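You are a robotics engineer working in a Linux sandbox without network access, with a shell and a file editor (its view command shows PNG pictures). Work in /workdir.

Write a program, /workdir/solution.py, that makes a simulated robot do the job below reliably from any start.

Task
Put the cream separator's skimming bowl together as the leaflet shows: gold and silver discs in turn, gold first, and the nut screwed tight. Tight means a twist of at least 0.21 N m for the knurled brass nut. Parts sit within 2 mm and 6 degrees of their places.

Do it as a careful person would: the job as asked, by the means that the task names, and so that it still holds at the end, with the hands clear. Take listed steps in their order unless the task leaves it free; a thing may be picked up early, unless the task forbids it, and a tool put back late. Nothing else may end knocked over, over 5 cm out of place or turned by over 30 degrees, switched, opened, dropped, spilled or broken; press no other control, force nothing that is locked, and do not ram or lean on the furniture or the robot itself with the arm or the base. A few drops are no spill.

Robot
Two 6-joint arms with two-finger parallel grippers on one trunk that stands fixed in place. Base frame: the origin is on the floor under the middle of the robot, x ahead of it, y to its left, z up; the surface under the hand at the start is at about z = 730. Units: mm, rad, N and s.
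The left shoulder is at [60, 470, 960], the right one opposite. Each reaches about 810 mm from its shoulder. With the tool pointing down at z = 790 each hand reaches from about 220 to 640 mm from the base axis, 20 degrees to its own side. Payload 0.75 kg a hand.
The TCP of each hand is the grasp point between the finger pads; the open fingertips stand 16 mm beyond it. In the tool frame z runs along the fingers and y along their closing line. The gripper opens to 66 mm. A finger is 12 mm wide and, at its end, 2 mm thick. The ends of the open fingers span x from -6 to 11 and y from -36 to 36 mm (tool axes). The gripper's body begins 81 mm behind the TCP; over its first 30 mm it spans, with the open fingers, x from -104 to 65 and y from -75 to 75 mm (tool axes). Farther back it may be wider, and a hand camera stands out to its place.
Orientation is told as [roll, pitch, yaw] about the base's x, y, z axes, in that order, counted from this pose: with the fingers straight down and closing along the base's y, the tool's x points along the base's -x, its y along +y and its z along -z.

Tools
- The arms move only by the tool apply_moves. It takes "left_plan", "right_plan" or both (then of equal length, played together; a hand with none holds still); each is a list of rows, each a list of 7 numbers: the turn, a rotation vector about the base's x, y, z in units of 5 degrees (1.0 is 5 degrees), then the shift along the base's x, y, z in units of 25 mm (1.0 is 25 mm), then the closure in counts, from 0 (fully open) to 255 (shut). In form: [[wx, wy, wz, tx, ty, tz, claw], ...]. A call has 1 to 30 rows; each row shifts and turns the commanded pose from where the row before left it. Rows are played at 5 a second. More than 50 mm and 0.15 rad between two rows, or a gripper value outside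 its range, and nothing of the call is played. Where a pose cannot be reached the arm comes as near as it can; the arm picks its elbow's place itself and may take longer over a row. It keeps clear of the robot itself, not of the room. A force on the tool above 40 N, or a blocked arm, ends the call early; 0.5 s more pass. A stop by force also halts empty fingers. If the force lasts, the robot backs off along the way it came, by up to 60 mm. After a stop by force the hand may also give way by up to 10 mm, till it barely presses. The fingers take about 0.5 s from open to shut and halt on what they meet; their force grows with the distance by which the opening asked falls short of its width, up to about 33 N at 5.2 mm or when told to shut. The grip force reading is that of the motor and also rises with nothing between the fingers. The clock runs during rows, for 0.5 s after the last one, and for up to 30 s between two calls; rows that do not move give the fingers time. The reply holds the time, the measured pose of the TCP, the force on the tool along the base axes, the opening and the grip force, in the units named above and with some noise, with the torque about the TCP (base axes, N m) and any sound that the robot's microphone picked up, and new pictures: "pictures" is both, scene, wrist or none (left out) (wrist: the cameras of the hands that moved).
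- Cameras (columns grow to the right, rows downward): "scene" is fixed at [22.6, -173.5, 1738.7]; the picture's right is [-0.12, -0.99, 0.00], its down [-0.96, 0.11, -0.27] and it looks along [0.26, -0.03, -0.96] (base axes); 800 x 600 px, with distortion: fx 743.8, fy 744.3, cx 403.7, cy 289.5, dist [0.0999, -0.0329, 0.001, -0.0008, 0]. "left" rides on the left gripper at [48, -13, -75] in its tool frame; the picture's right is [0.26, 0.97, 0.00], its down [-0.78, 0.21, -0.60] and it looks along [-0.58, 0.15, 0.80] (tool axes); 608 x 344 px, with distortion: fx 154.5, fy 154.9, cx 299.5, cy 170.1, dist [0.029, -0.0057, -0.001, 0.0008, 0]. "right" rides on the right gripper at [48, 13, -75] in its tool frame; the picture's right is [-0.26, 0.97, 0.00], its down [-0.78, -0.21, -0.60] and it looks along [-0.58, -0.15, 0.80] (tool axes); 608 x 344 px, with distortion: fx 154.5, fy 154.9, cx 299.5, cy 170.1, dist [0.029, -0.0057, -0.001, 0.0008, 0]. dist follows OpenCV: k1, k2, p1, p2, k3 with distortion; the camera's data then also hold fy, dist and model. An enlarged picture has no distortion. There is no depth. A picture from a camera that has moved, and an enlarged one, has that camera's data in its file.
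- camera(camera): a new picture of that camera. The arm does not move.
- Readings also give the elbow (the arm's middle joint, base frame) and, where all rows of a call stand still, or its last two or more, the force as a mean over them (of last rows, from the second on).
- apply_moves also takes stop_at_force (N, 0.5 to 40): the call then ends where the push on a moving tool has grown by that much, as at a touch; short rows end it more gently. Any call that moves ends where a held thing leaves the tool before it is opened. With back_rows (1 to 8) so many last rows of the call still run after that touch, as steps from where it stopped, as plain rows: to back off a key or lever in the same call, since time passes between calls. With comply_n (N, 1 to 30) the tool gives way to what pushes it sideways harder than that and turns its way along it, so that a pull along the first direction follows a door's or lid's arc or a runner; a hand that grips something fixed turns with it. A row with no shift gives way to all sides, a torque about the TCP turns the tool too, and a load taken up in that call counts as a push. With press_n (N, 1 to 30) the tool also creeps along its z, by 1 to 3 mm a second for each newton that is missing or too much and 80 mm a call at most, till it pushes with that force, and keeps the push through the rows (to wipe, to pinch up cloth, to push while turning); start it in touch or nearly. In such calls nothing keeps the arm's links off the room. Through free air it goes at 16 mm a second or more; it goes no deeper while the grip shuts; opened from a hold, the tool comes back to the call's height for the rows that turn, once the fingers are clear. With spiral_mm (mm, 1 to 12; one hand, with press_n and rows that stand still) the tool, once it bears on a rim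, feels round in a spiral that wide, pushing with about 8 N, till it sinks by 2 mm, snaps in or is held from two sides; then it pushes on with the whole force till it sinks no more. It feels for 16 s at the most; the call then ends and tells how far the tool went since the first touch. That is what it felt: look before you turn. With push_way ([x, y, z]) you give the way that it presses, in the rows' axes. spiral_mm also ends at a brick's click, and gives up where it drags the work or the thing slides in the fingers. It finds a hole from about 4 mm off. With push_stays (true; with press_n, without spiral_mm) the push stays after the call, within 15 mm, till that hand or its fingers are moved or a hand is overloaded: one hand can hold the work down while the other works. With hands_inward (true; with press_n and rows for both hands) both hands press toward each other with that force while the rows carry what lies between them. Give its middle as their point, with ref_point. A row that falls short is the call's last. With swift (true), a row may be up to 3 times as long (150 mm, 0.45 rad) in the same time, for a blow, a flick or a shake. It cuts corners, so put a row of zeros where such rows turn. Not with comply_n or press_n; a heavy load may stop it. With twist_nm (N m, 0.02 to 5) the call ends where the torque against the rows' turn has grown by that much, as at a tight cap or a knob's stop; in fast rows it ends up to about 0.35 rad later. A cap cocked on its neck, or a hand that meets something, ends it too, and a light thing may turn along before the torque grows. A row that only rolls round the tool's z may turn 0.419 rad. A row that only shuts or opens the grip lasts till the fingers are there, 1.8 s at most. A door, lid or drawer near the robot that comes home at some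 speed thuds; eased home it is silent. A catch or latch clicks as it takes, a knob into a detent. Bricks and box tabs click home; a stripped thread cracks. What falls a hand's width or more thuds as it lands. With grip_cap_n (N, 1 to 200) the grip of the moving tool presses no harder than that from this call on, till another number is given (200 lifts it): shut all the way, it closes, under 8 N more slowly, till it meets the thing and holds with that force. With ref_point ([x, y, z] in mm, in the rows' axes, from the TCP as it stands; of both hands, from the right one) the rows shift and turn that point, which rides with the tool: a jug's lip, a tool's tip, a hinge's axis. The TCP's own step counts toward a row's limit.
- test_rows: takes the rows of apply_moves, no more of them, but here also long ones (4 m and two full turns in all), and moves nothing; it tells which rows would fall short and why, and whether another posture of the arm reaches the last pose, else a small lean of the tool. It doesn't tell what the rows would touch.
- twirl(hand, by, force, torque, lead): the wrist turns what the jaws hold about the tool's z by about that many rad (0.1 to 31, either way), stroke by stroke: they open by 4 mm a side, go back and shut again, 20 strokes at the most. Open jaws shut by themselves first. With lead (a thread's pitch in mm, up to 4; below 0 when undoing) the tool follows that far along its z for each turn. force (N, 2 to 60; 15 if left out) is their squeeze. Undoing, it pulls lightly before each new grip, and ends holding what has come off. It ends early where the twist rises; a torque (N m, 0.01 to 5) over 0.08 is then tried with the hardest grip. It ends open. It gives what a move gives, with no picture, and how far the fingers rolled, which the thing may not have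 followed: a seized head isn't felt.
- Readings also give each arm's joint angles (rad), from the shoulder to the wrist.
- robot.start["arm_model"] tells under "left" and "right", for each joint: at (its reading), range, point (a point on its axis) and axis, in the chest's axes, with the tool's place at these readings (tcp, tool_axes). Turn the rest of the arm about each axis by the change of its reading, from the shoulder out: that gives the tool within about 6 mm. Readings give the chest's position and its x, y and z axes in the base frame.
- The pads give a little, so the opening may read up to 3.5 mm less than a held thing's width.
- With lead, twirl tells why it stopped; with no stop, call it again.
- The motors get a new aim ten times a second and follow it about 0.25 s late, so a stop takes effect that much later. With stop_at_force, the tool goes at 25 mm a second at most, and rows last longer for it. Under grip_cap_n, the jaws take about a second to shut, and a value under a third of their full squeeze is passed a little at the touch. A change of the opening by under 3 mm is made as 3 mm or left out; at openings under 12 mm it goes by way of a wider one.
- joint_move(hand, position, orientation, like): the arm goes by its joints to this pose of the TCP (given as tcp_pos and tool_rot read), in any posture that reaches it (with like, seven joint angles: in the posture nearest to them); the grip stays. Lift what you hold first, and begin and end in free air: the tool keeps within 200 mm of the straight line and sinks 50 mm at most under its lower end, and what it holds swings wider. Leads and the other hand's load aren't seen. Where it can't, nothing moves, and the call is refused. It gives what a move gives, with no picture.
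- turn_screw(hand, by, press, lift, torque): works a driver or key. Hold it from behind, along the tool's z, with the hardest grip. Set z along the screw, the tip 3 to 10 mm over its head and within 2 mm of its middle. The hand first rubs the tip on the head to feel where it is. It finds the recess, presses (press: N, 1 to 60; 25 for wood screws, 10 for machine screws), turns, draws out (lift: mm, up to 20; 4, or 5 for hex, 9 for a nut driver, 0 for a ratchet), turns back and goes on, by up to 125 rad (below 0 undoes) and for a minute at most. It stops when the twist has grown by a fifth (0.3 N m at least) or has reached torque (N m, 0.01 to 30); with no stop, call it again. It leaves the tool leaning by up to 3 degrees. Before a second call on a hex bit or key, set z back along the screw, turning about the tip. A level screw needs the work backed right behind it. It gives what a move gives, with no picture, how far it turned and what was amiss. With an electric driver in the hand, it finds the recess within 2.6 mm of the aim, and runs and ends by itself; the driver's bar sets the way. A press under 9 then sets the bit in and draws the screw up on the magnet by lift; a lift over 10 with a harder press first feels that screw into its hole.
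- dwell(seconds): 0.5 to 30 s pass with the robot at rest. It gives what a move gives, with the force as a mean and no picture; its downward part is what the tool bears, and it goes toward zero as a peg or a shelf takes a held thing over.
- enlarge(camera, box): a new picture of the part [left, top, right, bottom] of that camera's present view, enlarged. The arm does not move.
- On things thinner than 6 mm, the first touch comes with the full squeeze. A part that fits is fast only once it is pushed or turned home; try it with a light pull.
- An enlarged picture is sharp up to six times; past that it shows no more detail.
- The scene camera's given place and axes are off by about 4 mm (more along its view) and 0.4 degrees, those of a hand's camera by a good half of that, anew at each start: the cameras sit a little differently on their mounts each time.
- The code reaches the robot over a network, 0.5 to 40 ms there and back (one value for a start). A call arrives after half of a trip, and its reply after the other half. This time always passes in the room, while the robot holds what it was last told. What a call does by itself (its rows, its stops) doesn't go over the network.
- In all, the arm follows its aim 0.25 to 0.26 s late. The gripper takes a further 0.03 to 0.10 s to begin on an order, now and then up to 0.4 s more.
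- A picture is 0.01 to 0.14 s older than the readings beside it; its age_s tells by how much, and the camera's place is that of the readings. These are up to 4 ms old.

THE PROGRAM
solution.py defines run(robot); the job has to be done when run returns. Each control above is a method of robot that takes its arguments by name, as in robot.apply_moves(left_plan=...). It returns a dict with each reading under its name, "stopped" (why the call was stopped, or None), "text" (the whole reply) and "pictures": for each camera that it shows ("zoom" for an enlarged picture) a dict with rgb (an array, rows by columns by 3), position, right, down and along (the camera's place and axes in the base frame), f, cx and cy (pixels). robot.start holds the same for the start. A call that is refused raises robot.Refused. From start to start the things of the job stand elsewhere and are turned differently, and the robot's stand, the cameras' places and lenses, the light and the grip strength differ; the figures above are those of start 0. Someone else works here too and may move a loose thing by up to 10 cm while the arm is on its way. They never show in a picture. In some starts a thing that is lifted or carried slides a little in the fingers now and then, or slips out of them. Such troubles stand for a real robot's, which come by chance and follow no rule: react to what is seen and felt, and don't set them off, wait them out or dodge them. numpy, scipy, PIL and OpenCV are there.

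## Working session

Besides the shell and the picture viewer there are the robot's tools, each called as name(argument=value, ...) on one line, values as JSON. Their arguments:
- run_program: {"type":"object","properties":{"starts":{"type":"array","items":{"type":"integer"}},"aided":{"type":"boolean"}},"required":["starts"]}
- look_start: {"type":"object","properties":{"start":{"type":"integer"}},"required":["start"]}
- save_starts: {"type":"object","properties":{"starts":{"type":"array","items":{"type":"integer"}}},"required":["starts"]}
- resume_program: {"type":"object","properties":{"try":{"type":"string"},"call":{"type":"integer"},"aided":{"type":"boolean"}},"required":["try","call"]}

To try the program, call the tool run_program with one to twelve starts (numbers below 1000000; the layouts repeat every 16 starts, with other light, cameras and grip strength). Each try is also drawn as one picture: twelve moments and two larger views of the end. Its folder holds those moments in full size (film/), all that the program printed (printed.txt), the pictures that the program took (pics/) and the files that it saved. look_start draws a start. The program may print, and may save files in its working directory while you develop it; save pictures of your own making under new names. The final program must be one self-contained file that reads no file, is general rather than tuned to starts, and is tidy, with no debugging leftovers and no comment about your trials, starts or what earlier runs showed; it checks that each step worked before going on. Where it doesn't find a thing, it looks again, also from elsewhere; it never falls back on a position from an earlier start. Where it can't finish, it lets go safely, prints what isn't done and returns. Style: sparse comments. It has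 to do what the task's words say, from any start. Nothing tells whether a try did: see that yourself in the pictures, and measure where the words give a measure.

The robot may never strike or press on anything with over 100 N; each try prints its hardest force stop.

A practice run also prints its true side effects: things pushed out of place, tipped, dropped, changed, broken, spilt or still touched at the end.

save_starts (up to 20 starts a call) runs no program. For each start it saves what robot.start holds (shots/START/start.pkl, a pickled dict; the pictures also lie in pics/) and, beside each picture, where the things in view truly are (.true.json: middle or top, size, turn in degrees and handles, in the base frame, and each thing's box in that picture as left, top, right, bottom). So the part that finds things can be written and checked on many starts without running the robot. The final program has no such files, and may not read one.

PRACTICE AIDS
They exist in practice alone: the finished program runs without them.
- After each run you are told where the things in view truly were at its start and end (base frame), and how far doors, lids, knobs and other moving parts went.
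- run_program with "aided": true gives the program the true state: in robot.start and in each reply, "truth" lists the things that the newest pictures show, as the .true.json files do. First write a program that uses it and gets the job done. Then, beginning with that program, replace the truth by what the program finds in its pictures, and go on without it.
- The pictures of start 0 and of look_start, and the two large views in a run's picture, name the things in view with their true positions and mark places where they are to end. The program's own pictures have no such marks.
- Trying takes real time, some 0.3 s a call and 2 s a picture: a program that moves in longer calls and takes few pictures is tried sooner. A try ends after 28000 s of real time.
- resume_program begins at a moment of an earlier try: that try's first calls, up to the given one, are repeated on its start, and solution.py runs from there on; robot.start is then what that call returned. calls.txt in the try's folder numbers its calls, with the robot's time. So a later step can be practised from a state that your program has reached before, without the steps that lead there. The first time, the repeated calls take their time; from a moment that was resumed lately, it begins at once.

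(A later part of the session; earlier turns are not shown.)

```bash
cd /workdir && cat src/e_arm.py src/f_bench.py
```

```text
class Arm:
    """One arm with its camera. Poses are true ones in the holder's frame, as far as the calibration knows them."""
    PLAY = np.array([1.5, 9.0, 3.0, 0.5, 0.5, 0.5]) * 1e-3
    JITTER = np.array([0.05, 0.05, 0.05, 0.15, 0.15, 0.15]) * DEG
    EAGER = np.array([0.05, 1.0, 0.05, 1.0, 1.0, 0.0])
    OPEN = 66.0
    # The robot keeps these balls round its gripper (x, y, z, radius) off its stand, whose front and top are at STAND.
    GUARD = np.array([(x, side * y, z, r) for x, y, z, r in ((1, 37, -13, 13), (5, 15, -82, 45), (-42, 20, -110, 35)) for side in (1, -1)])
    STAND = np.array([185.0, 830.0])

    def __init__(self, robot, side):
        self.robot, self.side, self.chain = robot, side, Chain(robot.start, side)
        self.state = np.r_[np.zeros(10), TABLE, 0]  # joint offsets, sag of shoulder and elbow, the holder's x, y, z, yaw
        self.doubt = np.diag(np.r_[np.array([0.1, 1.2, 1.2, 3.0, 2.5, 4.5, 0.06, 0.06]) * DEG, 40, 40, 2, 0.2] ** 2)
        self.claw, self.load, self.held, self.taken = 0.0, None, None, None
        self.read(robot.start)
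        self.home, self.aim, self.bias, self.slack = self.q.copy(), self.q.copy(), np.zeros(6), np.zeros(6)
        self.lens = robot.start['pictures'][side]
        self.eye = self.mount = inv(self.chain.walk(self.q)[0]) @ camera_pose(self.lens)

    def ask(self, control, **arguments):
        try:
            return getattr(self.robot, control)(**arguments)
        except self.robot.Refused as refusal:
            raise Trouble('the robot refuses: %s' % refusal) from None

    def read(self, reply):
        turn = Rotation.from_euler('xyz', reply[self.side + '_tool_rot']).as_matrix() @ DOWN
        angles = np.array(reply[self.side + '_joint angles'])[self.chain.used]
        self.q = self.chain.solve(pose(reply[self.side + '_tcp_pos'], turn), angles, False)[0]
        self.width, self.reply = reply[self.side + '_gripper_width'], reply
        self.update()

    def error(self, q):
        return self.state[:6] + np.r_[0, self.state[6:8] * self.chain.loads(q)[1:3], 0, 0, 0]

    def update(self):
        self.base = inv(standing(*self.state[8:]))
        self.angles = self.q + self.error(self.q)
        self.tool = self.base @ self.chain.walk(self.angles)[0]
        self.shoulder = apply(self.base, self.chain.shoulder)

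    @property
    def camera(self):
        return self.tool @ self.eye

    def bearing(self, place):
        return heading(place - self.shoulder)

    def posture(self, goal):
        """Joint angles for a pose, or None unless it is comfortably within reach."""
        q, miss = self.chain.solve(inv(self.base) @ goal, self.home)
        spare = np.minimum(q - self.chain.range[:, 0], self.chain.range[:, 1] - q)
        balls = apply(self.chain.walk(q - self.error(q))[0], self.GUARD[:, :3])
        gap = (norm(np.maximum(balls[:, ::2] - self.STAND, 0)) - self.GUARD[:, 3]).min()
        return q if miss < 0.5 and spare.min() > 0.05 and q[4] > 0.2 and self.chain.stretch(q) < 0.985 and gap > 7 else None

    # ---- moving

    def play(self, aims, rest=1, trust=1.0, **options):
        """Sends joint aims as rows. The joints follow with a dead band and a bias, which is learnt with this trust."""
        before, rows = self.chain.walk(self.aim)[0], []
        for aim in aims:
            T = self.chain.walk(aim)[0]
            turn, shift = rotvec(T[:3, :3] @ before[:3, :3].T), T[:3, 3] - before[:3, 3]
            count = int(max(norm(turn) / 0.145, norm(shift) / 48)) + 1
            rows += [[*(turn / count / (5 * DEG)), *(shift / count / 25), self.claw]] * count
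            before = T
        rows += [[0, 0, 0, 0, 0, 0, self.claw]] * rest
        stopped = None
        while rows and not stopped:
            plan = {self.side + '_plan': np.array(rows[:30], float).tolist()}
            self.read(self.ask('apply_moves', **plan, **options))
            rows, stopped = rows[30:], self.reply['stopped']
        astray = not stopped and len(aims) and np.abs(aims[-1] - self.q).max() > 0.2
        if stopped or astray:
            self.aim, self.slack = self.q + self.bias, np.zeros(6)
        elif len(aims):
            for aim in aims:
                self.aim, self.slack = aim, np.clip(self.slack + aim - self.aim, -self.PLAY, self.PLAY)
            self.bias = self.bias + trust * (self.aim - self.q - self.slack - self.bias)
        if astray:
            raise Trouble('the %s arm does not follow' % self.side)
        if self.load and self.claw == 255 and not self.load.fits(self.width):
            raise Slipped('the %s slips out of the fingers' % self.load.name)
        return stopped

    def glide(self, *goals, pace=30.0, rest=1, leeway=3.0, **options):
        """Straight lines through these tool poses, at pace mm a row, and off them by the leeway at most."""
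        start, angles, q, slack, aims = inv(self.base) @ self.tool, self.angles, self.q, self.slack, []
        for goal in goals:
            goal = inv(self.base) @ goal
            shift, turn = goal[:3, 3] - start[:3, 3], rotvec(goal[:3, :3] @ start[:3, :3].T)
            count = int(max(norm(shift) / pace, norm(turn) / 0.11)) + 1
            for k in np.arange(1, count + 1) / count:
                angles, miss = self.chain.solve(pose(start[:3, 3] + k * shift, rot(k * turn) @ start[:3, :3]), angles)
                if miss > leeway:
                    raise Trouble('a pose is out of reach of the %s arm' % self.side)
                before, q = q, angles - self.error(angles)
                slack = np.where(np.abs(q - before) > 6e-4, np.sign(q - before) * self.PLAY, slack)
                aims.append(q + self.bias + slack)
            start = goal
        return self.play(aims, rest, **options)

    def travel(self, goal, height):
        """Up to this height if below it, across by the wrist's own way round, and down to the goal."""
        up, over = (shifted(T, max(0, height - T[2, 3]) * Z) for T in (self.tool, goal))
        end = self.chain.solve(inv(self.base) @ over, self.home)[0]
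        halfway = self.base @ self.chain.walk((self.angles + end) / 2)[0]
        halfway[2, 3] = (up[2, 3] + over[2, 3]) / 2
        return self.glide(up, up, halfway, over, over, goal, rest=2, leeway=60)

    def steer(self, start, goal, point, gain=0.6, pace=3.0, trust=1.0):
        """Goes on from one aim to the next. A miss of the tool's point is made up mostly by the wrist, which has no play."""
        before, after = (self.chain.solve(inv(self.base) @ T, self.angles)[0] for T in (start, goal))
        here = apply(self.tool, point)
        J = self.levers(pose(here))[:3, :6]
        fix = self.EAGER * (J.T @ np.linalg.solve(J * self.EAGER @ J.T + 500 * np.eye(3), apply(start, point) - here))
        change, count = after - before + gain * fix, int(norm(goal[:3, 3] - start[:3, 3]) / pace) + 1
        return self.play([self.aim + change * (k + 1) / count for k in range(count)], trust=trust)

    def settle(self, goal, point, within):
        """Steers on the spot until the tool's point is within this distance of its place."""
        for _ in range(4):
            if norm((apply(goal, point) - apply(self.tool, point)) * [1, 1, 0.7]) > within:
                self.steer(goal, goal, point, 0.9, trust=0)

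    def twirl(self, **options):
        self.read(self.ask('twirl', hand=self.side, **options))
        self.aim, self.slack = self.q + self.bias, np.zeros(6)
        self.claw = float(np.clip(255 * (1 - self.width / self.OPEN), 0, 255))
        return self.reply

    def open(self, width=OPEN, **options):
        self.claw = float(np.clip(255 * (1 - width / self.OPEN), 0, 255))
        return self.play([], 2, **options)

    # ---- seeing

    def view(self, points=None, margin=8.0):
        """An enlarged picture that takes in these points of the room, or else the whole view."""
        size = np.array(self.lens['rgb'].shape[1::-1])
        low, high = np.zeros(2), size
        if points is not None:
            P = apply(inv(self.camera), points)
            depth = np.maximum(P[:, 2:], 25)
            pixels = [self.lens['cx'], self.lens['cy']] + self.lens['f'] * P[:, :2] / depth
            pad = self.lens['f'] * margin / depth
            low = np.clip((pixels - pad).min(0), 0, size - 40)
            high = np.clip((pixels + pad).max(0), low + 40, size)
        picture = self.ask('enlarge', camera=self.side, box=[int(v) for v in (*low, *high)])['pictures']['zoom']
        return View(picture, self.camera, [(shape, inv(self.eye) @ T) for shape, T in jaws(FINGER, self.width)])

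    def view_of(self, group, W, margin=8.0):
        return self.view(np.vstack([apply(W @ T, shape.points) for shape, T in group]), margin)

    def find(self, group, W, spread, tries=3, view=None, behind=()):
        """Fits a group that should be near W, and that may be partly hidden by the load or other things."""
        view = view or self.view_of(group, W, 4 + 2 * max(spread[:3]))
        blinds = view.blinds
        hiding = list(behind) + ([(self.load.shape, self.tool @ self.held)] if self.load else [])
        view.blinds = blinds + [(shape, inv(self.camera) @ T) for shape, T in hiding]
        fit = view.locate(group, inv(self.camera) @ W, spread, tries)
        view.blinds = blinds
        fit.W, fit.view = self.camera @ fit.M, view
        return fit

    def aim_camera(self):
        """Finds the camera's place on the hand from the open fingers."""
        group = jaws(FINGERTIP, self.width)
        view = self.view_of(group, self.tool, 10)
        view.blinds = []
        fit = view.locate(group, inv(self.eye), [3, 3, 3, 0.004, 0.004, 0.004], tries=8)
        if fit.match > 0.7:
            self.eye = inv(fit.M)
        return fit.match > 0.7

    # ---- calibrating

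    def adopt(self, W):
        """Makes the holder, seen at W, the origin."""
        T = inv(self.base) @ W
        self.state[[8, 9, 11]] = T[0, 3], T[1, 3], heading(T[:3, 0])
        self.update()

    def levers(self, W):
        """How the seen pose of a thing at W moves with the state."""
        _, points, axes = self.chain.walk(self.angles)
        points, axes = apply(self.base, points), axes @ self.base[:3, :3].T
        H = np.zeros((6, 12))
        H[:, :6] = np.c_[np.cross(axes, W[:3, 3] - points), axes].T
        H[:, 6:8] = H[:, 1:3] * self.chain.loads(self.q)[1:3]
        H[:3, 8:11], H[:, 11] = -self.base[:3, :3], -np.r_[np.cross(Z, W[:3, 3]), Z]
        return H

    def spread(self, W=np.eye(4)):
        H = self.levers(W)
        return np.minimum(np.sqrt(np.diag(H @ self.doubt @ H.T)), [16, 16, 12, 0.06, 0.06, 0.1]) + [1.5, 1.5, 2, 0.015, 0.015, 0.015]

    def learn(self, fit, height=None):
        """Kalman update from a fit: of the holder, or of a thing that stands upright at a known height."""
        prior = self.state.copy()
        self.doubt[:6, :6] += np.diag(self.JITTER ** 2) * 0.05
        for _ in range(3):
            W = self.camera @ fit.M
            if height is None:
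                error, floor = unstep(W), [0.2, 0.2, 0.5, 0.005, 0.005, 0.002]
            else:
                error, floor = np.r_[0, 0, W[2, 3] - height, swing(Z, W[:3, 2])], [1e3, 1e3, 0.7, 0.01, 0.01, 10]
            H, turn = self.levers(W), np.kron(np.eye(2), W[:3, :3])
            noise = 4 * turn @ np.linalg.inv(fit.info + np.diag([1e-3] * 3 + [1] * 3)) @ turn.T
            noise += (H[:, :6] * self.JITTER ** 2) @ H[:, :6].T + np.diag(floor) ** 2
            surprise = H @ (self.state - prior) - error
            S = H @ self.doubt @ H.T
            noise *= max(1, surprise @ np.linalg.solve(S + noise, surprise) / 12) ** 2
            gain = self.doubt @ H.T @ np.linalg.inv(S + noise)
            self.state = prior + gain @ surprise
            self.update()
        self.doubt = self.doubt - gain @ (S + noise) @ gain.T
        fit.W = self.camera @ fit.M


def hand(place, yaw=0.0, tilt=0.0):
    """A tool pose. With yaw 0 the camera is on the robot's side; tilt swings the fingertips away from it."""
    return pose(place, rot(yaw * Z) @ rot(-tilt * Y) @ DOWN)


# ---------------------------------------------------------------- the bench

DISCS = (['gold disc', 'silver disc'] * 5)[:9]
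DISC_TILTS = np.array([0, 10, 18, 25, 32, 38]) * DEG


class Part:
    """A loose part. Its point `grip` is held at the tool's point `pinch`; `rests` are the ways it may lie."""

    def __init__(self, name, shape, grip=(0, 0, 0), pinch=(0, 0, 0), width=0.0, squeeze=0.0, rests=([np.eye(4)],)):
        self.name, self.shape, self.width, self.squeeze, self.rests = name, shape, width, squeeze, rests
        self.grip, self.pinch = np.array(grip, float), np.array(pinch, float)
        self.group, self.height = alone(shape), shape.points[:, 2].max()
        self.mouth = {DISC: 14, CONE: 14, HOOD: 55}.get(shape, 0)
        self.W = self.origin = self.last = None  # its pose, where it was taken from, and the place where it went missing
        self.aloft = False  # whether it may have got onto the stack

    def lose(self, place):
        self.W, self.last = None, place

    def fits(self, width):
        """Whether fingers at this opening can be holding the part."""
        return max(1.5, self.width - 5) < width < self.width + 2.5

    def holds(self, least=0.0):
        """(cost, tool pose in the part's frame) for each way to hold it; a disc with at least this tilt."""
        if self.shape is RING:
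            return [(0, pose(self.grip * [1, side, 1], rot(-side * 15 * DEG * X) @ DOWN) @ pose(-self.pinch)) for side in (1, -1)]
        tilts = DISC_TILTS[DISC_TILTS >= least] if self.shape is DISC else np.array([0, 10, -10, 20, -20, 28, -28]) * DEG
        return [(abs(tilt) * (2 if self.shape is DISC else 8), hand(self.grip, 0, tilt) @ pose(-self.pinch)) for tilt in tilts]


def tipped(pivot, height, rise=0.0, pitch=0.052):
    """Poses of a thing that leans any way by up to 30 degrees, with its point `pivot` at about this height."""
    turns = grid(*[np.arange(-0.52, 0.53, pitch)] * 2, 0)
    return [pose((height + rise * norm(turn)) * Z, rot(turn)) @ pose(-pivot * Z) for turn in turns if norm(turn) < 0.53]


class Bench:
    """What stands where, in the frame of the holder, and the ways for the hands among it."""
    # Balls round the gripper in the tool frame: x, y, z, radius. The fingers' y counts from their opening.
    BODY = np.array([(0, 60, -97, 26), (0, -60, -97, 26), (0, 25, -105, 36), (0, -25, -105, 36), (50, 13, -88, 30),
                     (50, -13, -88, 30), (-55, 0, -115, 36), (-92, 0, -115, 50), (0, 0, -160, 48), (0, 0, -220, 48)], float)
    FINGERS = np.array([(3.5, 1, 12, 4), (3, 4, 2, 8), (2, 8, -12, 11), (3, 14, -42, 20), (3, 18, -68, 20)], float)
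    HIGH = 165.0

    def __init__(self, robot):
        self.right, self.left = Arm(robot, 'right'), Arm(robot, 'left')
        self.foot = Part('foot', FOOT, (0, 0, 50), (3, 0, 8), 11.6, 33, ([np.eye(4)], [pose(8 * Z)], tipped(15, 14, 7)))
        self.ring = Part('ring', RING, (0, 31.7, 2), (3.5, 0, 13.5), 4.2, 12, ([pose(12 * Z)], [np.eye(4)]))
        self.tube = Part('feed tube', TUBE, (0, 0, 36), (3, 0, 8), 19.8, 25)
        self.cone = Part('top cone', CONE, (0, 0, 20.5), (3, 0, 11.5), 26, 9)
        self.hood = Part('hood', HOOD, (0, 0, 60), (3, 0, 11.5), 36, 33)
        self.nut = Part('nut', NUT, (0, 0, 7), (0, 0, 12), 30, 25)
        self.loose = [self.foot, self.ring, self.tube, self.cone, self.hood, self.nut]
        rests = [pose(PEG_SEAT * Z)], [np.eye(4)], tipped(14, 37, 4)
        self.discs, self.pegs = [Part(name, DISC, (0, 0, 0.8), (3.5, 0, 12.5), 56, 22, rests) for name in DISCS], []

    def posts(self, skip):
        """Upright cylinders round what stands on the bench: x, y, top, radius."""
        posts = [(0, 0, HOLDER_TOP, 45), (50, -135, 20, 42)]
        for part in self.loose + self.discs:
            if part.W is not None and part not in skip:
                for r0, z0, r1, z1 in part.shape.frusta:
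                    for k in (0, 0.5):
                        radius = max(r0 + k * (r1 - r0), r0 + (k + 0.5) * (r1 - r0))
                        posts.append((*apply(part.W, (0, 0, z0 + (k + 0.5) * (z1 - z0))), radius))
        return np.array(posts)

    def room(self, tool, width=Arm.OPEN, skip=()):
        """The gap between the gripper and the nearest thing."""
        finger = self.FINGERS + [0, width / 2, 0, 0]
        balls = np.vstack([self.BODY, finger, finger * [1, -1, 1, 1]])
        x, y, z = apply(tool, balls[:, :3]).T
        leaflet = np.max([(115 + 0.55 * z - x) / 1.14, y - 215, -235 - y, z - 275], 0)
        posts = self.posts(skip)
        beside = np.hypot(x - posts[:, :1], y - posts[:, 1:2]) - posts[:, 3:]
        above = z - posts[:, 2:3]
        gaps = np.where((beside > 0) & (above > 0), np.hypot(beside, above), np.maximum(beside, above))
        gaps = np.minimum(gaps.min(0), leaflet) - balls[:, 3]
        return min(gaps.min(), (z - balls[:, 3])[:len(self.BODY)].min() - 10)

    def choose(self, arm, options, width=Arm.OPEN, skip=()):
        """The cheapest of (cost, tool poses, ...) that is in reach, with a penalty for little room."""
        best, chosen = np.inf, None
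        for option in sorted(options, key=lambda option: option[0]):
            cost, poses = option[:2]
            if cost >= best:
                break
            gap = min(self.room(T, width, skip) for T in poses)
            cost += 0.25 * max(0, 14 - gap) + 2 * max(0, 4 - gap)
            cost += 0.03 * max(0, 210 - min(norm((T[:3, 3] - arm.shoulder)[:2]) for T in poses))
            if cost < best and gap > -3 and all(arm.posture(T) is not None for T in poses):
                best, chosen = cost, option
        if chosen is None:
            raise NoWay('the %s hand finds no way there' % arm.side)
        return chosen

    def lookout(self, arm, place, distance, yaw=None, tilt=15 * DEG):
        """Goes to where the camera has a free view of the place, as near to this yaw and tilt as can be."""
        yaw, options = arm.bearing(place) if yaw is None else yaw, []
        for more_yaw, more_tilt in itertools.product(np.arange(-90, 91, 15) * DEG, np.arange(-30, 41, 10) * DEG):
            T = hand((0, 0, 0), yaw + more_yaw, tilt + more_tilt)
            T[:3, 3] = place - T[:3, :3] @ (arm.eye[:3, 3] + distance * unit(np.array([-0.12, 0, 1])))
            T[2, 3] = max(T[2, 3], self.HIGH - 15)
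            options.append((abs(more_yaw) + 1.5 * abs(more_tilt), [T]))
        arm.travel(self.choose(arm, options)[1][0], self.HIGH)

    def park(self, arm):
        bearing = 0.3 if arm is self.left else -0.1
        out = 300 * np.array([np.cos(bearing), -np.sin(bearing), 0])
        goal = hand((*(arm.shoulder + out)[:2], 250), -bearing)
        if norm(goal[:3, 3] - arm.tool[:3, 3]) > 20:
            arm.travel(goal, self.HIGH + 20)

    # ---- the holder

    def spot_holder(self, arm, middle):
        """Looks for the blue holder round this place, and makes it the arm's origin."""
        if arm.eye is arm.mount:
            arm.aim_camera()
        view = arm.view(middle + grid([-110, 110], [-150, 150], 0), 0)
        cells = middle + grid(np.arange(-200, 200, 3.0), np.arange(-260, 260, 3.0), 0)
        points = apply(inv(view.camera), cells[:, None] + grid([-18, 18], [-18, 18], HOLDER_TOP))
        seen = view.within(view.project(points)).all(1)
        colours = np.log(view.colours(points[seen]) + 8)
        blue = colours[..., 2] - colours[..., 0]
        blue = np.sort(blue - np.median(blue), 1)[:, 1]
        cells = cells[seen][np.argsort(-blue)[:min(900, (blue > 0.12).sum())]]
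        if len(cells):
            poses = np.array([standing(*cell, yaw) for cell in cells for yaw in np.arange(-30, 31, 5) * DEG])
            W = poses[np.argmax(view.scan(HOLDER, inv(view.camera) @ poses, 3))]
            fit = arm.find(alone(HOLDER), W, [5, 5, 12, 0.06, 0.06, 0.06], 12)
            if fit.match > 0.5:
                arm.adopt(fit.W)
                arm.learn(fit)
                return True
        return False

    def calibrate_right(self):
        arm = self.right
        for x, y in (380, -180), (330, -330), (330, -50), (430, -250):
            arm.travel(arm.base @ hand((x, y, TABLE + 250)), 250)
            if self.spot_holder(arm, apply(arm.base, (x + 40, y, TABLE))):
                self.left.adopt(self.left.base @ standing(*arm.state[8:]))
                return self.calibrate(arm, [(210, -40, 0), (210, 40, 20), (210, 0, -15), (230, -20, 35), (200, 10, 0)])
        raise Trouble('the holder was not found')

    def calibrate_left(self):
        arm = self.left
        for yaw in 0, 15, -15:
            self.lookout(arm, 12 * Z, 320, arm.bearing(np.zeros(3)) + yaw * DEG, 35 * DEG)
            if self.spot_holder(arm, np.zeros(3)):
                return self.calibrate(arm, [(300, -30, 35), (300, 30, 35), (350, 0, 45), (300, 0, 25)])
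        raise Trouble('the left camera cannot find the holder')

    def calibrate(self, arm, views):
        """Looks at the holder from several sides."""
        good = 0
        for distance, yaw, tilt in views:
            self.lookout(arm, 12 * Z, distance, arm.bearing(np.zeros(3)) + yaw * DEG, tilt * DEG)
            if arm.eye is arm.mount:
                arm.aim_camera()
            fit = arm.find(alone(HOLDER), np.eye(4), arm.spread(), 8)
            if fit.match > 0.5:
                arm.learn(fit)
                good += 1
        if good < 2:
            raise Trouble('the %s camera cannot make out the holder' % arm.side)

    # ---- the parts

    def sightings(self, view, shape, rests, count=5):
        """Fits of a shape that rests in one of these ways somewhere in the view, the best first."""
        xs, ys = np.arange(-260, 330, 3.0), np.arange(-560, 460, 3.0)
        cells, back, many = grid(xs, ys, 0), inv(view.camera), len(rests) > 9
        view.blinds = view.blinds[:2] + [(LEAFLET, back)]
        inside = np.flatnonzero(view.free(apply(back, cells + 12 * Z)))
        best = np.zeros((len(ys), len(xs)))
        for rest in rests[::7 if many else 1]:
            scores = view.scan(shape, back @ places(cells[inside]) @ rest, 3 if many else 2)
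            best.flat[inside] = np.maximum(best.flat[inside], scores)
        peaks = np.flatnonzero((best == cv2.dilate(best, np.ones((9, 9)))) & (best > 0.12))
        near, fits = np.arange(-3, 4) * (2.0 if many else 1.0), []
        for k in peaks[np.argsort(-best.flat[peaks])][:count]:
            poses = back @ (places(cells[k] + grid(near, near, 0))[:, None] @ np.array(rests)).reshape(-1, 4, 4)
            tip = 0.04 if many else 0.015
            fit = view.locate(alone(shape), poses[np.argmax(view.scan(shape, poses))], [1.5, 1.5, 2.5, tip, tip, 0.01], 2)
            fit.W, fit.view = view.camera @ fit.M, view
            fit.match *= min(1, view.share(shape, fit.M) / 0.75)
            fits.append(fit)
        return sorted(fits, key=lambda fit: -fit.match)

    def scout(self, arm, spots, wanted):
        """Looks at these places in turn until the wanted parts are found. Those not found are left without a pose."""
        seen, found = [], {}
        others = [np.zeros(2)] + [part.W[:2, 3] for part in self.loose + self.discs if part.W is not None and part not in wanted]
        for count, spot in enumerate(spots):
            spot = np.array([*spot[:2], 15.0])
            try:
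                self.lookout(arm, spot, 330, 0.0 if arm is self.right else None, 20 * DEG)
            except NoWay:
                continue
            view = arm.view(spot + grid([-115, 110], [-140, 140], 0), 0)
            for part in {part.shape: part for part in wanted}.values():
                for rests in part.rests:
                    if any(other.shape is part.shape and found.get(other, UNSEEN).match < 0.7 for other in wanted):
                        fits = self.sightings(view, part.shape, rests, 12 if part.shape is DISC else 5)
                        seen += [(colour_name(part, fit), fit) for fit in fits if fit.match > (0.55 if part.shape is DISC else 0.42)]
            taken, found = list(others), {}
            for name, fit in sorted(seen, key=lambda item: -item[1].match):
                part = next((part for part in wanted if part.name == name and part not in found), None)
                if part and norm(taken - fit.W[:2, 3]).min() > 36:
                    taken.append(fit.W[:2, 3])
                    found[part] = fit
            if all(found.get(part, UNSEEN).match > (0.7 if count < 3 else 0.55) for part in wanted):
                break
        for part in wanted:
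            part.W = found[part].W if part in found else None
        say('SCOUT', arm.side, count + 1, *['%s %s %.2f;' % (p.name[:4], np.r_[f.W[:3, 3], lean(f.W) / DEG].round().astype(int), f.match) for p, f in found.items()])


def circle(radius, z):
    a = np.linspace(0, 2 * np.pi, 48, endpoint=False)
    return np.c_[radius * np.cos(a), radius * np.sin(a), 0 * a + z]


def colour_name(part, fit):
    """What the fitted thing is, going by its colour too."""
    if part.shape is RING:
        red, green, _ = fit.view.colour(apply(fit.M, circle(31.7, 3)))
        return part.name if red > 1.5 * green else None
    if part.shape is DISC:
        red, _, blue = fit.view.colour(apply(fit.M, circle(21, 8))) + 10
        return 'gold disc' if red > 1.7 * blue else 'silver disc'
    return part.name
```

```bash
cd /workdir && cat src/b_shapes.py && cat dev/x6.py dev/x7.py dev/dbg.py dev/s.sh dev/p.sh dev/v.py dev/mk.sh
```

```text
# ---------------------------------------------------------------- shapes

class Shape:
    """The edges that a thing shows and the solids that hide others, in the thing's own frame."""

    def __init__(self, profile=(), rims=(), bars=(), hulls=(), pitch=3.0):
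        self.frusta = np.array([(*a, *b) for a, b in zip(profile, profile[1:]) if b[1] > a[1]], float).reshape(-1, 4)
        self.round = not bars
        self.hulls = [np.unique(ConvexHull(h).equations.round(6), axis=0) for h in hulls]
        points, ways = [np.zeros((0, 3))], [np.zeros((0, 3))]
        for r, z, *middle in rims:
            a = np.linspace(0, 2 * np.pi, int(22 + 1.6 * r), endpoint=False)
            points.append(np.c_[r * np.cos(a), r * np.sin(a), 0 * a + z] + [*(middle or (0, 0)), 0])
            ways.append(np.c_[-np.sin(a), np.cos(a), 0 * a])
        for a, b in bars:
            p, w = self.bar(np.array(a, float), np.array(b, float), pitch)
            points.append(p)
            ways.append(w)
        self.points, self.ways = np.vstack(points), np.vstack(ways)

    @staticmethod
    def bar(a, b, pitch=3.0):
        n = int(max(2, norm(b - a) / pitch))
        return a + (np.arange(n)[:, None] + 0.5) / n * (b - a), np.tile(unit(b - a), (n, 1))

    def edges(self, eye):
        points, ways = [self.points], [self.ways]
        for r0, z0, r1, z1 in self.frusta:
            c = (r0 + (r1 - r0) * (eye[2] - z0) / (z1 - z0)) / max(norm(eye[:2]), 1e-6)
            if abs(c) < 0.97 and z1 - z0 > 5:
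                for a in heading(eye) + np.arccos(c) * np.array([1, -1]):
                    out = np.array([np.cos(a), np.sin(a), 0])
                    p, w = self.bar(r0 * out + z0 * Z, r1 * out + z1 * Z)
                    points.append(p)
                    ways.append(w)
        return np.vstack(points), np.vstack(ways)

    def hides(self, points, eye, grow):
        d = eye - points
        d[np.abs(d[:, 2]) < 1e-6, 2] = 1e-6
        hidden = np.zeros(len(points), bool)
        for r0, z0, r1, z1 in self.frusta:
            ta, tb = (z0 - min(grow, 0.05) - points[:, 2]) / d[:, 2], (z1 + min(grow, 0.05) - points[:, 2]) / d[:, 2]
            lo, hi = np.maximum(np.minimum(ta, tb), 0), np.minimum(np.maximum(ta, tb), 1)
            slope = (r1 - r0) / (z1 - z0)
            r, dr = r0 + grow + slope * (points[:, 2] - z0), slope * d[:, 2]
            a = (d[:, :2] ** 2).sum(1) - dr ** 2
            b = (points[:, :2] * d[:, :2]).sum(1) - r * dr
            c = (points[:, :2] ** 2).sum(1) - r ** 2
            for t in (lo, hi, np.clip(-b / np.maximum(a, 1e-9), lo, hi)):
                hidden |= (lo < hi) & (a * t * t + 2 * b * t + c < 0)
        for planes in self.hulls:
            gap, rate = points @ planes[:, :3].T + planes[:, 3] - grow, d @ planes[:, :3].T
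            t = -gap / np.where(np.abs(rate) < 1e-9, 1e-9, rate)
            enter, leave = np.where(rate < -1e-9, t, 0).max(1), np.where(rate >= -1e-9, t, 1).min(1)
            hidden |= np.maximum(enter, 0) < np.minimum(leave, 1)
        return hidden


class Hoop(Shape):
    """A ring with a rounded square section, of which only the outline is used."""

    def __init__(self, radius, half, corner):
        super().__init__(rims=[(radius, half)])
        self.flat, self.corner = half - corner, corner

    def edges(self, eye):
        across, out = unit(np.cross(self.ways, eye - self.points)), np.cross(self.ways, Z)
        side = np.tanh(8 * (across * out).sum(1))[:, None] * out + np.tanh(8 * across[:, 2:]) * Z
        side = self.corner * across + self.flat * side
        return np.vstack([self.points + side, self.points - side]), np.vstack([self.ways, self.ways])


def box(x, y, z0, z1):
    return list(itertools.product((-x, x), (-y, y), (z0, z1)))


def frame(x, y, z):
    corners = [(-x, -y, z), (x, -y, z), (x, y, z), (-x, y, z)]
    return list(zip(corners, corners[1:] + corners[:1]))


# Heights above the bench.
HOLDER_TOP, FOOT_SEAT, RING_SEAT, HOOD_SEAT, BOSS_TOP, TUBE_TOP, SPINDLE_TOP = 25.0, 14.0, 31.0, 35.0, 39.0, 94.0, 113.0
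NUT_START, NUT_SEAT, PEG_SEAT, PEG_TOP, DISC_PITCH = 109.5, 102.0, 22.5, 40.0, 2.9

HOLDER = Shape(rims=[(4.3, 7, 0, 44.3), (4.3, 7, 0, -44.3)],
               bars=frame(31.8, 31.8, HOLDER_TOP) + frame(32, 32, 0) + frame(12, 12, HOLDER_TOP) + frame(11.8, 54.1, 4.7),
               hulls=[box(31.8, 31.8, 0, HOLDER_TOP), box(11.8, 54.1, 0, 4.7)])
FOOT = Shape([(35, 14), (35, 17), (28.5, 17), (28.5, 23.5), (27.4, 25), (5.8, 25), (5.8, 97.5), (4.9, 99)],
             [(35, 14), (35, 17), (28.5, 17), (27.4, 25), (5.8, 25), (4.9, 99)])
SPIGOT = Shape(bars=frame(10.5, 10.5, 0.3) + frame(10.7, 10.7, 11.8)
               + [((x, y, 1), (x, y, 11.8)) for x, y, _ in box(10.5, 10.5, 0, 0)[::2]],
               hulls=[box(10.5, 10.5, 0.3, 14)], pitch=1.0)
RING = Hoop(31.65, 2.05, 0.6)
TUBE = Shape([(28, 0), (28, 1), (15, 14), (9.9, 14), (9.9, 51.5), (8, 55)],
             [(28, 0.5), (15, 14), (9.9, 14), (9.9, 51.5), (8, 55), (6.3, 55)])
DISC = Shape([(28, 0), (28, 1.5), (15, 14.3)], [(28, 0.9), (15, 14.3), (10.35, 14.3)])
CONE = Shape([(28, 0), (28, 1.2), (13, 14.2), (13, 26.2)], [(28, 0.6), (13, 14.2), (13, 26.2), (10.35, 26.2)])
HOOD = Shape([(33.5, 0), (33.5, 38.2), (18, 54.1), (18, 67)], [(33.5, 38.2), (18, 54.1), (18, 67), (6.35, 67)])
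NUT = Shape([(15, 0), (15, 13.5), (14.7, 14)], [(15, 0.3), (14.7, 14), (6.45, 14)])
RING_REST = Shape(bars=frame(44, 16, 0), hulls=[box(44, 16, -12, 0)])
PEG = Shape([(13, 8), (13, 34), (9.3, 34), (9.3, 38), (7.5, 40)], [(13, 8), (13, 34), (9.3, 38), (7.5, 40)])
LEAFLET = Shape(hulls=[[(122 + 0.55 * z + d, y, z) for y in (-225, 205) for z in (0, 260) for d in (0, 60)]])
FINGER = Shape(hulls=[[(x, y, z) for z, xs, ys in ((16, (-1.3, 8.4), (0, 2.5)), (-12, (-11, 14.5), (2.5, 14.5)),
                                                   (-42, (-26, 33), (5, 25)), (-81, (-20, 27), (8, 28)))
                       for x in xs for y in ys]])
FINGERTIP = Shape(bars=[((8.4, 0, 16), (-1.3, 0, 16)), ((8.4, 2.2, 16), (14.1, 14.5, -12)), ((-1.3, 0, 16), (-14.8, 3.7, -22))],
                  pitch=1.2)


def jaws(shape, width):
    return [(shape, pose((0, side * (width / 2 - 0.25), 0), np.diag([1.0, side, 1.0]))) for side in (1, -1)]


def alone(shape):
    return [(shape, np.eye(4))]




_run=run
_persist=Job.persist
def persist(self,action):
    _persist(self,action); checkpoint(self)
Job.persist=persist
_steps=Job.steps
Job.steps=lambda self:_steps(self)[:STOP]
def run(robot):
    try: _run(Spy(robot))
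    except Exception: traceback.print_exc(); say('TROUBLE crash')
    finish()
STOP=-1


def run(robot):
    robot=Spy(robot); rng=np.random.default_rng(int(abs(robot.start['right_tcp_pos'][0]*10+robot.start['left_tcp_pos'][1]*100)))
    try:
        b=Job(robot)
        for n,a in b.steps()[:3]: b.persist(a)
        a=b.right
        near=[d for d in b.discs if b.effort(a,d.W)<np.inf][:3]
        for part in [b.hood,b.nut,b.cone,b.tube,b.ring,b.foot]+near:
            try:
                b.pick(a,part); h=rng.uniform(15,100); W0=part.origin
                a.glide(shifted(a.tool,h*Z),leeway=60); a.open(min(66,a.width+5)); z=(a.tool@a.held)[2,3]-W0[2,3]
                a.open(0) if 0 else None; a.play([],6); a.claw=255
                try: a.play([],4)
                except Slipped: pass
                b.free_hand(a); p=part.last; ok='lost'
                try:
                    b.scout(a,[p]+b.TILES[:5],[part]) if part.shape is not DISC else b.scout(a,[p,p+[40,0,0],p-[40,0,0]],[part])
                    base=apply(inv(a.base),p); key={'foot':'foot','ring':'ring','top cone':'top cone','feed tube':'tube','hood':'hood','nut':'nut'}.get(part.name,part.name[:4])
                    T=[t for t in D.truth if key in t['name'] and 'rest' not in t['name'] and ('disc' not in t['name'] or 1)]
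                    T=[t for t in T if part.shape is not DISC or norm(np.array(t['centre'][:2])-base[:2])<60 or t['tilt'] or abs(t['centre'][2]-760)>2]
                    info=[(np.round(np.array(t['centre'])-[*base[:2],730]).astype(int).tolist(),t['tilt']) for t in T]
                    if part.W is not None:
                        ok='found '+fmt(part.W); b.pick(a,part); ok+=' picked'; b.put_back(a); ok+=' back'
                except Trouble as e: ok+=' TROUBLE %s'%e; b.free_hand(a)
                say('DROP',part.name,'h%.0f'%z,info,ok)
            except Trouble as e: say('DROP',part.name,'TROUBLE',e); b.free_hand(a)
        b.clear_away(a)
    except Exception: traceback.print_exc()
    finish()


# ================= DEV ONLY =================
import pickle, os, time, traceback, io, base64, zlib
np.set_printoptions(precision=1,suppress=True,linewidth=200)
class D: log=open('log.txt','w'); n=0; views=[]; robot=None; calls=0; t=0; quiet=0; truth=None; keep=[]; tag=''
def say(*a):
    print('%4d %4.0f'%(D.calls,D.t),*['%.2f'%x if isinstance(x,float) else x for x in a],file=D.log,flush=True)
def fmt(W): return '%s lean %s yaw %.0f'%(W[:3,3],swing(Z,W[:3,2]*np.sign(W[2,2]))[:2]/DEG,heading(W[:3,0])/DEG)
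def snap(view,group,M,text):
    im=np.ascontiguousarray(view.rgb[...,::-1].astype('u1'))
    if group:
        p,_=view.outline(group,M)
        for u in view.project(apply(M,p)): cv2.circle(im,tuple(np.int32(u*16)),11,(255,0,255),-1,cv2.LINE_AA,4)
    D.n+=1; cv2.putText(im,'%d c%d %s'%(D.n,D.calls,text),(4,14),0,0.5,(0,255,255),1,cv2.LINE_AA)
    os.makedirs('v',exist_ok=True); cv2.imwrite('v/%04d.jpg'%D.n,im,[1,88]); return D.n
def nameof(group): return '+'.join(dict.fromkeys(k for s,_ in group for k,v in globals().items() if v is s))
_locate=View.locate
def locate(self,group,M,spread,tries=3):
    f=_locate(self,group,M,spread,tries)
    if not D.quiet:
        n=snap(self,group,f.M,'%s %.2f'%(nameof(group),f.match))
        say('  v%d'%n,nameof(group)[-14:],'m %.2f n %d'%(f.match,f.count),fmt(self.camera@f.M),'d',(self.camera@f.M)[:3,3]-(self.camera@M)[:3,3])
    return f
View.locate=locate
_sightings=Bench.sightings
def sightings(self,view,*a,**k):
    D.quiet+=1
    try: return _sightings(self,view,*a,**k)
    finally: D.quiet-=1
Bench.sightings=sightings
_view=Arm.view
def view(self,*a,**k):
    v=_view(self,*a,**k); v.call=D.calls
    D.views.append(dict(call=D.calls,side=self.side,f=v.f,centre=v.centre,camera=v.camera,eye=self.eye,width=self.width,q=self.q,held=self.held,state=self.state.copy(),tag=D.tag))
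    return v
Arm.view=view
class Spy:
    def __init__(s,r): s.r=r; s.start=r.start; s.Refused=r.Refused; D.robot=s; D.truth=r.start.get('truth'); D.t=r.start.get('t',0); D.all={}; s.note(r.start)
    def note(s,out):
        for t in out.get('truth') or []:
            D.all[t['name']+(str([round(v/40) for v in t['centre'][:2]]) if 'disc' in t['name'] else '')]=t
        if out.get('truth'): D.truth=out['truth']
    def __getattr__(s,n):
        def f(**k):
            out=getattr(s.r,n)(**k)
            if n!='test_rows': D.calls+=1
            D.t=out.get('t',D.t)
            if out.get('stopped'): say('  STOP',n,out['stopped'])
            extra=[l for l in out['text'].split('\n') if not l.startswith(('t:','left_','right_','chest','left joints','right joints','stops so far'))]
            if n not in('enlarge','camera') and extra: say('  TEXT',n,extra)
            s.note(out)
            return out
        return f
def truth(name): return [t for k,t in D.all.items() if name in k]
def finish():
    pickle.dump((D.views,getattr(D,'all',None),D.keep),open('views.pkl','wb'))
class Pk(pickle.Pickler):
    def persistent_id(s,o):
        if isinstance(o,Spy): return 'robot'
        if isinstance(o,Shape) or isinstance(o,type) and o.__module__==Shape.__module__: return next(k for k,v in globals().items() if v is o)
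        if isinstance(o,View): return 'none'
        if isinstance(o,np.ndarray) and o.ndim==3 and o.size>1e5: return 'rgb'
class Up(pickle.Unpickler):
    def persistent_load(s,k): return {'robot':D.robot,'none':None,'rgb':np.zeros((344,608,3),'u1')}[k] if k in('robot','none','rgb') else globals()[k]
def checkpoint(job,name=''):
    os.makedirs('ck',exist_ok=True)
    with open('ck/%d.pkl'%D.calls,'wb') as f: Pk(f).dump((job,D.calls))
    say('CHECKPOINT',name)
def restore():
    job,D.calls=Up(io.BytesIO(zlib.decompress(base64.b64decode(SAVED)))).load(); return job
#!/bin/sh
# s.sh RUN : events only
for d in /workdir/runs/$1*; do echo "== ${d##*/} $(tail -1 $d/log.txt | cut -c1-10)"; tail -4 $d/printed.txt | grep -v "The bowl is" | cut -c1-200; awk '/SCOUT/{n++; if(n>2)print substr($0,1,110); next} /TROUBLE|STOP|TEXT|NOTE/{if($0!~/twirl/)print} /END/{if($4>4)print} /SEATED/{s=$0; if (match(s,/[0-9.]+ 0\.[0-9]+ \[/)){split(substr(s,RSTART,RLENGTH),a," "); if(a[2]<0.6) print}}' $d/log.txt | sed 's/lean //; s/yaw //; s/  */ /g; s/\[ /[/g' | cut -c1-${2:-130} | head -${3:-14}; done
#!/bin/sh
# p.sh RUNDIR from to : log by call range
awk -v a=$2 -v b=$3 '$1>=a&&$1<=b' /workdir/runs/$1*/log.txt | grep -v CHECKPOINT | sed 's/lean //; s/yaw //; s/  */ /g; s/\[ /[/g' | cut -c1-${4:-125}
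import sys,glob; sys.path.insert(0,'/workdir/dev')
from mont import mont
run=sorted(glob.glob('/workdir/runs/'+sys.argv[1]+'*'))[-1]
ns=[]
for a in sys.argv[2].split(','):
    lo,_,hi=a.partition('-'); ns+=range(int(lo),int(hi or lo)+1)
f=[g for n in ns for g in glob.glob(run+'/v/%04d.jpg'%n)]
cols=int(sys.argv[3]) if len(sys.argv)>3 else 3
mont(f,cols,'/workdir/dev/m0.png',float(sys.argv[4]) if len(sys.argv)>4 else 0.7)
#!/bin/sh
# mk.sh exp.py [RUN CALL]
cd /workdir; cat src/[a-z]_*.py dev/dbg.py $1 > solution.py
if [ -n "$2" ]; then python3 -c "
import zlib,base64,glob
print('SAVED=%r'%base64.b64encode(zlib.compress(open(sorted(glob.glob('runs/$2*/ck/$3.pkl'))[-1],'rb').read())))" >> solution.py; else echo "SAVED=None" >> solution.py; fi
python3 -m py_compile solution.py
```

```bash
cd /workdir && ls runs | tail -5; grep -h DROP runs/029_start8/log.txt runs/029_start14/log.txt | cut -c1-260; cat src/c_view.py | sed -n 1,188p
```

```text
028_start9
029_start11
029_start13
029_start14
029_start8
  83  183 DROP hood h128 [([-13, -12, 33], 0)] found [  11.  -282.6   -1.3] lean [-0.1 -0.4] yaw 0 picked back
  99  202 DROP nut TROUBLE the nut cannot be made out in the fingers
 158  284 DROP top cone h84 [([14, -2, 13], 0)] found [ -77.3 -270.7   -1. ] lean [-0.2 -0.4] yaw 0 picked back
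 198  336 DROP feed tube h51 [([-20, -2, 27], 0)] found [-150.2 -365.7   -1. ] lean [-0.3 -0.4] yaw 0 picked back
 238  394 DROP ring h69 [([5, -6, 14], 0)] found [ -83.9 -147.6    9.3] lean [0.1 0.6] yaw 0 picked back
 279  453 DROP foot h73 [([9, -5, 49], 0)] found [-119.6   44.8    0.5] lean [0.4 0. ] yaw -0 picked back
 344  572 DROP gold disc h72 [([9, -6, 32], 35)] found [-40.1 161.2  26.1] lean [32.2  5.9] yaw 2 TROUBLE the gold disc could not be picked up
 385  637 DROP gold disc h102 [([10, -8, 30], 0), ([10, -96, 32], 34)] found [-28.2 247.   23.8] lean [ 0.3 -2.4] yaw 0 picked back
 429  702 DROP silver disc h97 [([9, -8, 30], 0)] found [-116.5  250.    23.6] lean [ 0.2 -0.5] yaw -0 picked back
  80  171 DROP hood h109 [([-108, 85, -697], 90)] lost
  93  186 DROP nut TROUBLE the nut cannot be made out in the fingers
 140  252 DROP top cone h121 [([-5, 2, 13], 0)] found [-163.9 -147.1   -0.1] lean [ 0.1 -0.4] yaw -0 picked back
 180  304 DROP feed tube h96 [([-9, -7, 27], 0)] found [66.6  5.5  1.1] lean [ 0.2 -0.2] yaw -0 picked back
 238  394 DROP ring h108 [([-10, 3, 14], 0)] found [ -71.8 -130.9   10.6] lean [0.1 0.4] yaw 0 picked back
 261  425 DROP foot h53 [([-10, 3, 14], 0)] lost TROUBLE the right arm does not follow
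 262  430 DROP gold disc TROUBLE the right arm does not follow
 304  494 DROP silver disc h46 [([-9, 3, 30], 0)] found [-126.1  221.3   23.6] lean [ 0.1 -0.3] yaw -0 picked back
 348  561 DROP gold disc h110 [([-12, 1, 31], 33)] found [-27.6 149.   26.5] lean [-12.6  30.3] yaw -4 TROUBLE the gold disc cannot be made out in the fingers
# ---------------------------------------------------------------- pictures

def camera_pose(picture):
    return pose(picture['position'], rot(rotvec(np.array([picture['right'], picture['down'], picture['along']]).T)))


class View:
    """A picture without distortion. Poses that it is asked about are in the camera's frame."""

    def __init__(self, picture, camera, blinds=()):
        self.rgb = np.asarray(picture['rgb'], np.float32)
        self.f, self.centre = picture['f'], np.array([picture['cx'], picture['cy']])
        self.size = np.array(self.rgb.shape[1::-1])
        self.smooth = cv2.GaussianBlur(self.rgb, (0, 0), 0.8)
        self.camera, self.blinds = camera, list(blinds)
        self.fields = {}
        slope = norm(self.smooth[:, 1:] - self.smooth[:, :-1])
        self.grain = float(np.clip(np.percentile(slope, 45), 0.5, 3))

    def project(self, points):
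        return self.centre + self.f * points[..., :2] / np.maximum(points[..., 2:], 1)

    def ray(self, pixels):
        xy = (np.asarray(pixels, float) - self.centre) / self.f
        return np.concatenate([xy, np.ones_like(xy[..., :1])], -1)

    def within(self, pixels, margin=3):
        return ((pixels > margin) & (pixels < self.size - 1 - margin)).all(-1)

    def free(self, points):
        """Which points (camera frame) are in the picture and not behind the fingers or their load."""
        seen = self.within(self.project(points)) & (points[:, 2] > 10)
        for shape, T in self.blinds:
            back = inv(T)
            seen &= ~shape.hides(apply(back, points), back[:3, 3], 1.0)
        return seen

    @staticmethod
    def sample(image, pixels):
        pixels = pixels.astype(np.float32)
        return cv2.remap(image, pixels[..., 0], pixels[..., 1], cv2.INTER_LINEAR, borderMode=cv2.BORDER_REPLICATE)

    def colour(self, points):
        points = points[self.free(points)]
        return np.median(self.sample(self.smooth, self.project(points)[None])[0], 0) if len(points) else np.full(3, np.nan)

    def colours(self, points):
        return self.sample(self.smooth, self.project(points))

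    def field(self, blur):
        """Edge directions as doubled angles, with strong edges saturated."""
        if blur not in self.fields:
            image = cv2.GaussianBlur(self.rgb, (0, 0), max(0.6, 0.4 * blur))
            gx, gy = cv2.Scharr(image, -1, 1, 0) / 32, cv2.Scharr(image, -1, 0, 1) / 32
            a, b, c = (gx * gx).sum(2), (gy * gy).sum(2), (gx * gy).sum(2)
            J = np.dstack([a - b, 2 * c]) / (a + b + (3.5 * self.grain / max(1, 0.4 * blur)) ** 2)[..., None]
            self.fields[blur] = cv2.GaussianBlur(J, (0, 0), 0.6 * blur)
        return self.fields[blur]

    def outline(self, group, M):
        """Visible edge points and their directions, for a list of (shape, pose) whose frame is at M."""
        eye = inv(M)[:3, 3]
        edges = [(T, *shape.edges(apply(inv(T), eye))) for shape, T in group]
        points = np.vstack([apply(T, p) for T, p, _ in edges])
        ways = np.vstack([w @ T[:3, :3].T for T, _, w in edges])
        seen = self.free(apply(M, points))
        for shape, T in group:
            back = inv(T)
            seen &= ~shape.hides(apply(back, points), apply(back, eye), -0.25)
        return points[seen], ways[seen]

    def share(self, shape, M):
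        """How much of the shape is in plain view."""
        return self.free(apply(M, shape.points)).mean()

    def normals(self, M, points, ways):
        pixels = self.project(apply(M, points))
        along = unit(self.project(apply(M, points + 0.1 * ways)) - pixels)
        return pixels, np.stack([along[..., 1], -along[..., 0]], -1)

    def probe(self, pixels, normals, reach):
        """Offset to the likeliest edge along each normal, and that edge's strength from 0 to 1."""
        s = np.arange(-np.ceil(reach) - 1.5, np.ceil(reach) + 1.6, 0.5)
        line = pixels[:, None] + s[None, :, None] * normals[:, None]
        side = normals[:, None, ::-1] * [1, -1]
        rows = [self.sample(self.smooth, line + k * side) for k in (-1.2, 0, 1.2)]
        mean = sum(rows) / 3
        g, s = norm(mean[:, 2:] - mean[:, :-2]), s[1:-1]
        skew = norm(rows[2] - rows[0])[:, 1:-1] / 2.4
        left, mid, right = g[:, :-2], g[:, 1:-1], g[:, 2:]
        peak = (mid >= left) & (mid > right) & (mid > 2 * skew[:, 1:-1])
        strength = peak * mid ** 2 / (mid ** 2 + (3 * self.grain) ** 2)
        k = np.argmax(strength * mid ** 0.25 * np.exp(-0.7 * (s[1:-1] / reach) ** 2), 1)
        i = np.arange(len(k))
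        bend = np.minimum(left[i, k] - 2 * mid[i, k] + right[i, k], -1e-6)
        return s[1:-1][k] + 0.25 * np.clip((left[i, k] - right[i, k]) / bend, -2, 2), strength[i, k]

    def refine(self, group, M, prior, spread, reach):
        """Pulls pose M onto the edges; the prior pose holds with this spread (mm and rad, thing's axes)."""
        scale = self.f / max(M[2, 3], 30)
        fine = max(1.0, 0.3 * scale)
        weight = np.diag(1 / np.asarray(spread, float) ** 2)
        for reach in np.geomspace(max(reach, 2 * fine), 1.5 * fine, 6):
            points, ways = self.outline(group, M)
            if len(points) < 12:
                return Fit(M, np.zeros((6, 6)), 0.0, 0)
            pixels, normals = self.normals(M, points, ways)
            offset, strength = self.probe(pixels, normals, reach)
            P = apply(M, points)
            pull = np.c_[normals, -(normals * P[:, :2]).sum(1) / P[:, 2]] * (self.f / P[:, 2:]) @ M[:3, :3]
            J = np.c_[pull, np.cross(points, pull)]
            x, off_prior = np.zeros(6), unstep(inv(M) @ prior)
            for _ in range(4):
                w = strength / (1 + ((offset - J @ x) / (0.45 * reach)) ** 2) ** 2 / (1.2 * reach) ** 2
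                info = J.T @ (J * w[:, None])
                x = np.linalg.solve(info + weight, J.T @ (w * offset) + weight @ off_prior)
            M = M @ step(x)
        near = strength * np.exp(-0.5 * ((offset - J @ x) / (0.7 * fine)) ** 2)
        return Fit(M, info, float(near.mean()), len(points))

    def scan(self, shape, poses, blur=2):
        """How well the shape's edges match at each of many poses."""
        grid = np.stack(np.meshgrid(*(np.arange(0, n, 8) for n in self.size)), -1)
        clear = self.free(300 * self.ray(np.clip(grid, 4, None)).reshape(-1, 3)).reshape(grid.shape[:2])
        clear = cv2.resize(clear.astype(np.float32), tuple(self.size), interpolation=cv2.INTER_NEAREST)
        field = np.pad(np.dstack([self.field(blur) * clear[..., None], clear])[1:-1, 1:-1], ((1, 1), (1, 1), (0, 0)))
        R, t = poses[:, :3, :3], poses[:, :3, 3]
        eyes = -np.einsum('nji,nj->ni', R, t)
        if shape.round:
            c, s = unit(eyes[:, :2]).T[:, :, None]
            R = np.stack([c * R[..., 0] + s * R[..., 1], c * R[..., 1] - s * R[..., 0], R[..., 2]], -1)
            eyes = -np.einsum('nji,nj->ni', R, t)
        keys = np.round(unit(eyes) * 9) @ [1, 32, 1024]
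        keys[~self.within(self.project(t), -20) | (t[:, 2] < 40)] = np.nan
        scores = np.zeros(len(poses))
        for key in np.unique(keys[np.isfinite(keys)]):
            k = np.flatnonzero(keys == key)
            eye = eyes[k].mean(0)
            points, ways = shape.edges(eye)
            seen = np.flatnonzero(~shape.hides(points, eye, -0.25))[::max(1, len(points) // 90)]
            for k in np.array_split(k, len(k) // 4000 + 1):
                P, V = points[seen] @ R[k].transpose(0, 2, 1) + t[k, None], ways[seen] @ R[k].transpose(0, 2, 1)
                a, b = unit(V[..., :2] * P[..., 2:] - P[..., :2] * V[..., 2:]).transpose(2, 0, 1)
                J = self.sample(field, self.project(P))
                scores[k] = (J[..., 0] * (b * b - a * a) - J[..., 1] * 2 * a * b).sum(1) / np.maximum(J[..., 2].sum(1), 0.8 * len(seen))
        return scores

    def locate(self, group, M, spread, tries=3):
        """Searches round pose M for the best match of the edges, then refines it."""
        spread = np.asarray(spread, float)
        points, ways = self.outline(group, M)
        if len(points) < 12:
            return Fit(M, np.zeros((6, 6)), 0.0, 0)
        every = max(1, len(points) // 110)
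        points, ways = points[::every], ways[::every]
        middle = points.mean(0)
        depth = apply(M, middle)[2]
        scale = self.f / depth
        span = 2.2 * spread[:3].max() * scale
        blur = int(np.clip(round(span / 11), 1, 6))
        grid = np.arange(-np.ceil(span / blur), np.ceil(span / blur) + 1) * blur
        shifts = np.stack(np.meshgrid(grid, grid), -1).reshape(-1, 2)
        shifts = shifts[norm(shifts) <= span + blur]
        field, found = self.field(blur), []
        size = norm(points - middle).max()
        count = int(np.clip(4 * tries * size * scale * (spread[3:].max() + spread[2] / depth) / blur, 1, 16 * tries))
        for draw in 4 * ((0.5 + np.arange(count)[:, None] * 1.1673 ** -np.arange(1.0, 5)) % 1 - 0.5):
            turned = M @ pose(middle) @ step(np.r_[0, 0, 0, draw[:3] * spread[3:]]) @ pose(-middle)
            guess = shifted(turned, unit(apply(M, middle)) * draw[3] * spread[2])
            pixels, n = self.normals(guess, points, ways)
            J = self.sample(field, shifts[:, None] + pixels[None])
            score = (J[..., 0] @ (n[:, 0] ** 2 - n[:, 1] ** 2) + J[..., 1] @ (2 * n[:, 0] * n[:, 1])) / len(points)
            score *= 1 - 0.15 * (norm(shifts) / span) ** 2
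            best = np.argmax(score)
            found.append((score[best], shifted(guess, np.r_[shifts[best] / scale, 0])))
        found.sort(key=lambda item: -item[0])
        fits = [self.refine(group, guess, M, spread, 1.6 * blur + 1) for _, guess in found[:tries]]
        return max(fits, key=lambda fit: fit.match)


class Fit:
    def __init__(self, M, info, match, count):
        self.M, self.info, self.match, self.count = M, info, match, count


UNSEEN = Fit(np.eye(4), np.zeros((6, 6)), 0.0, 0)
```

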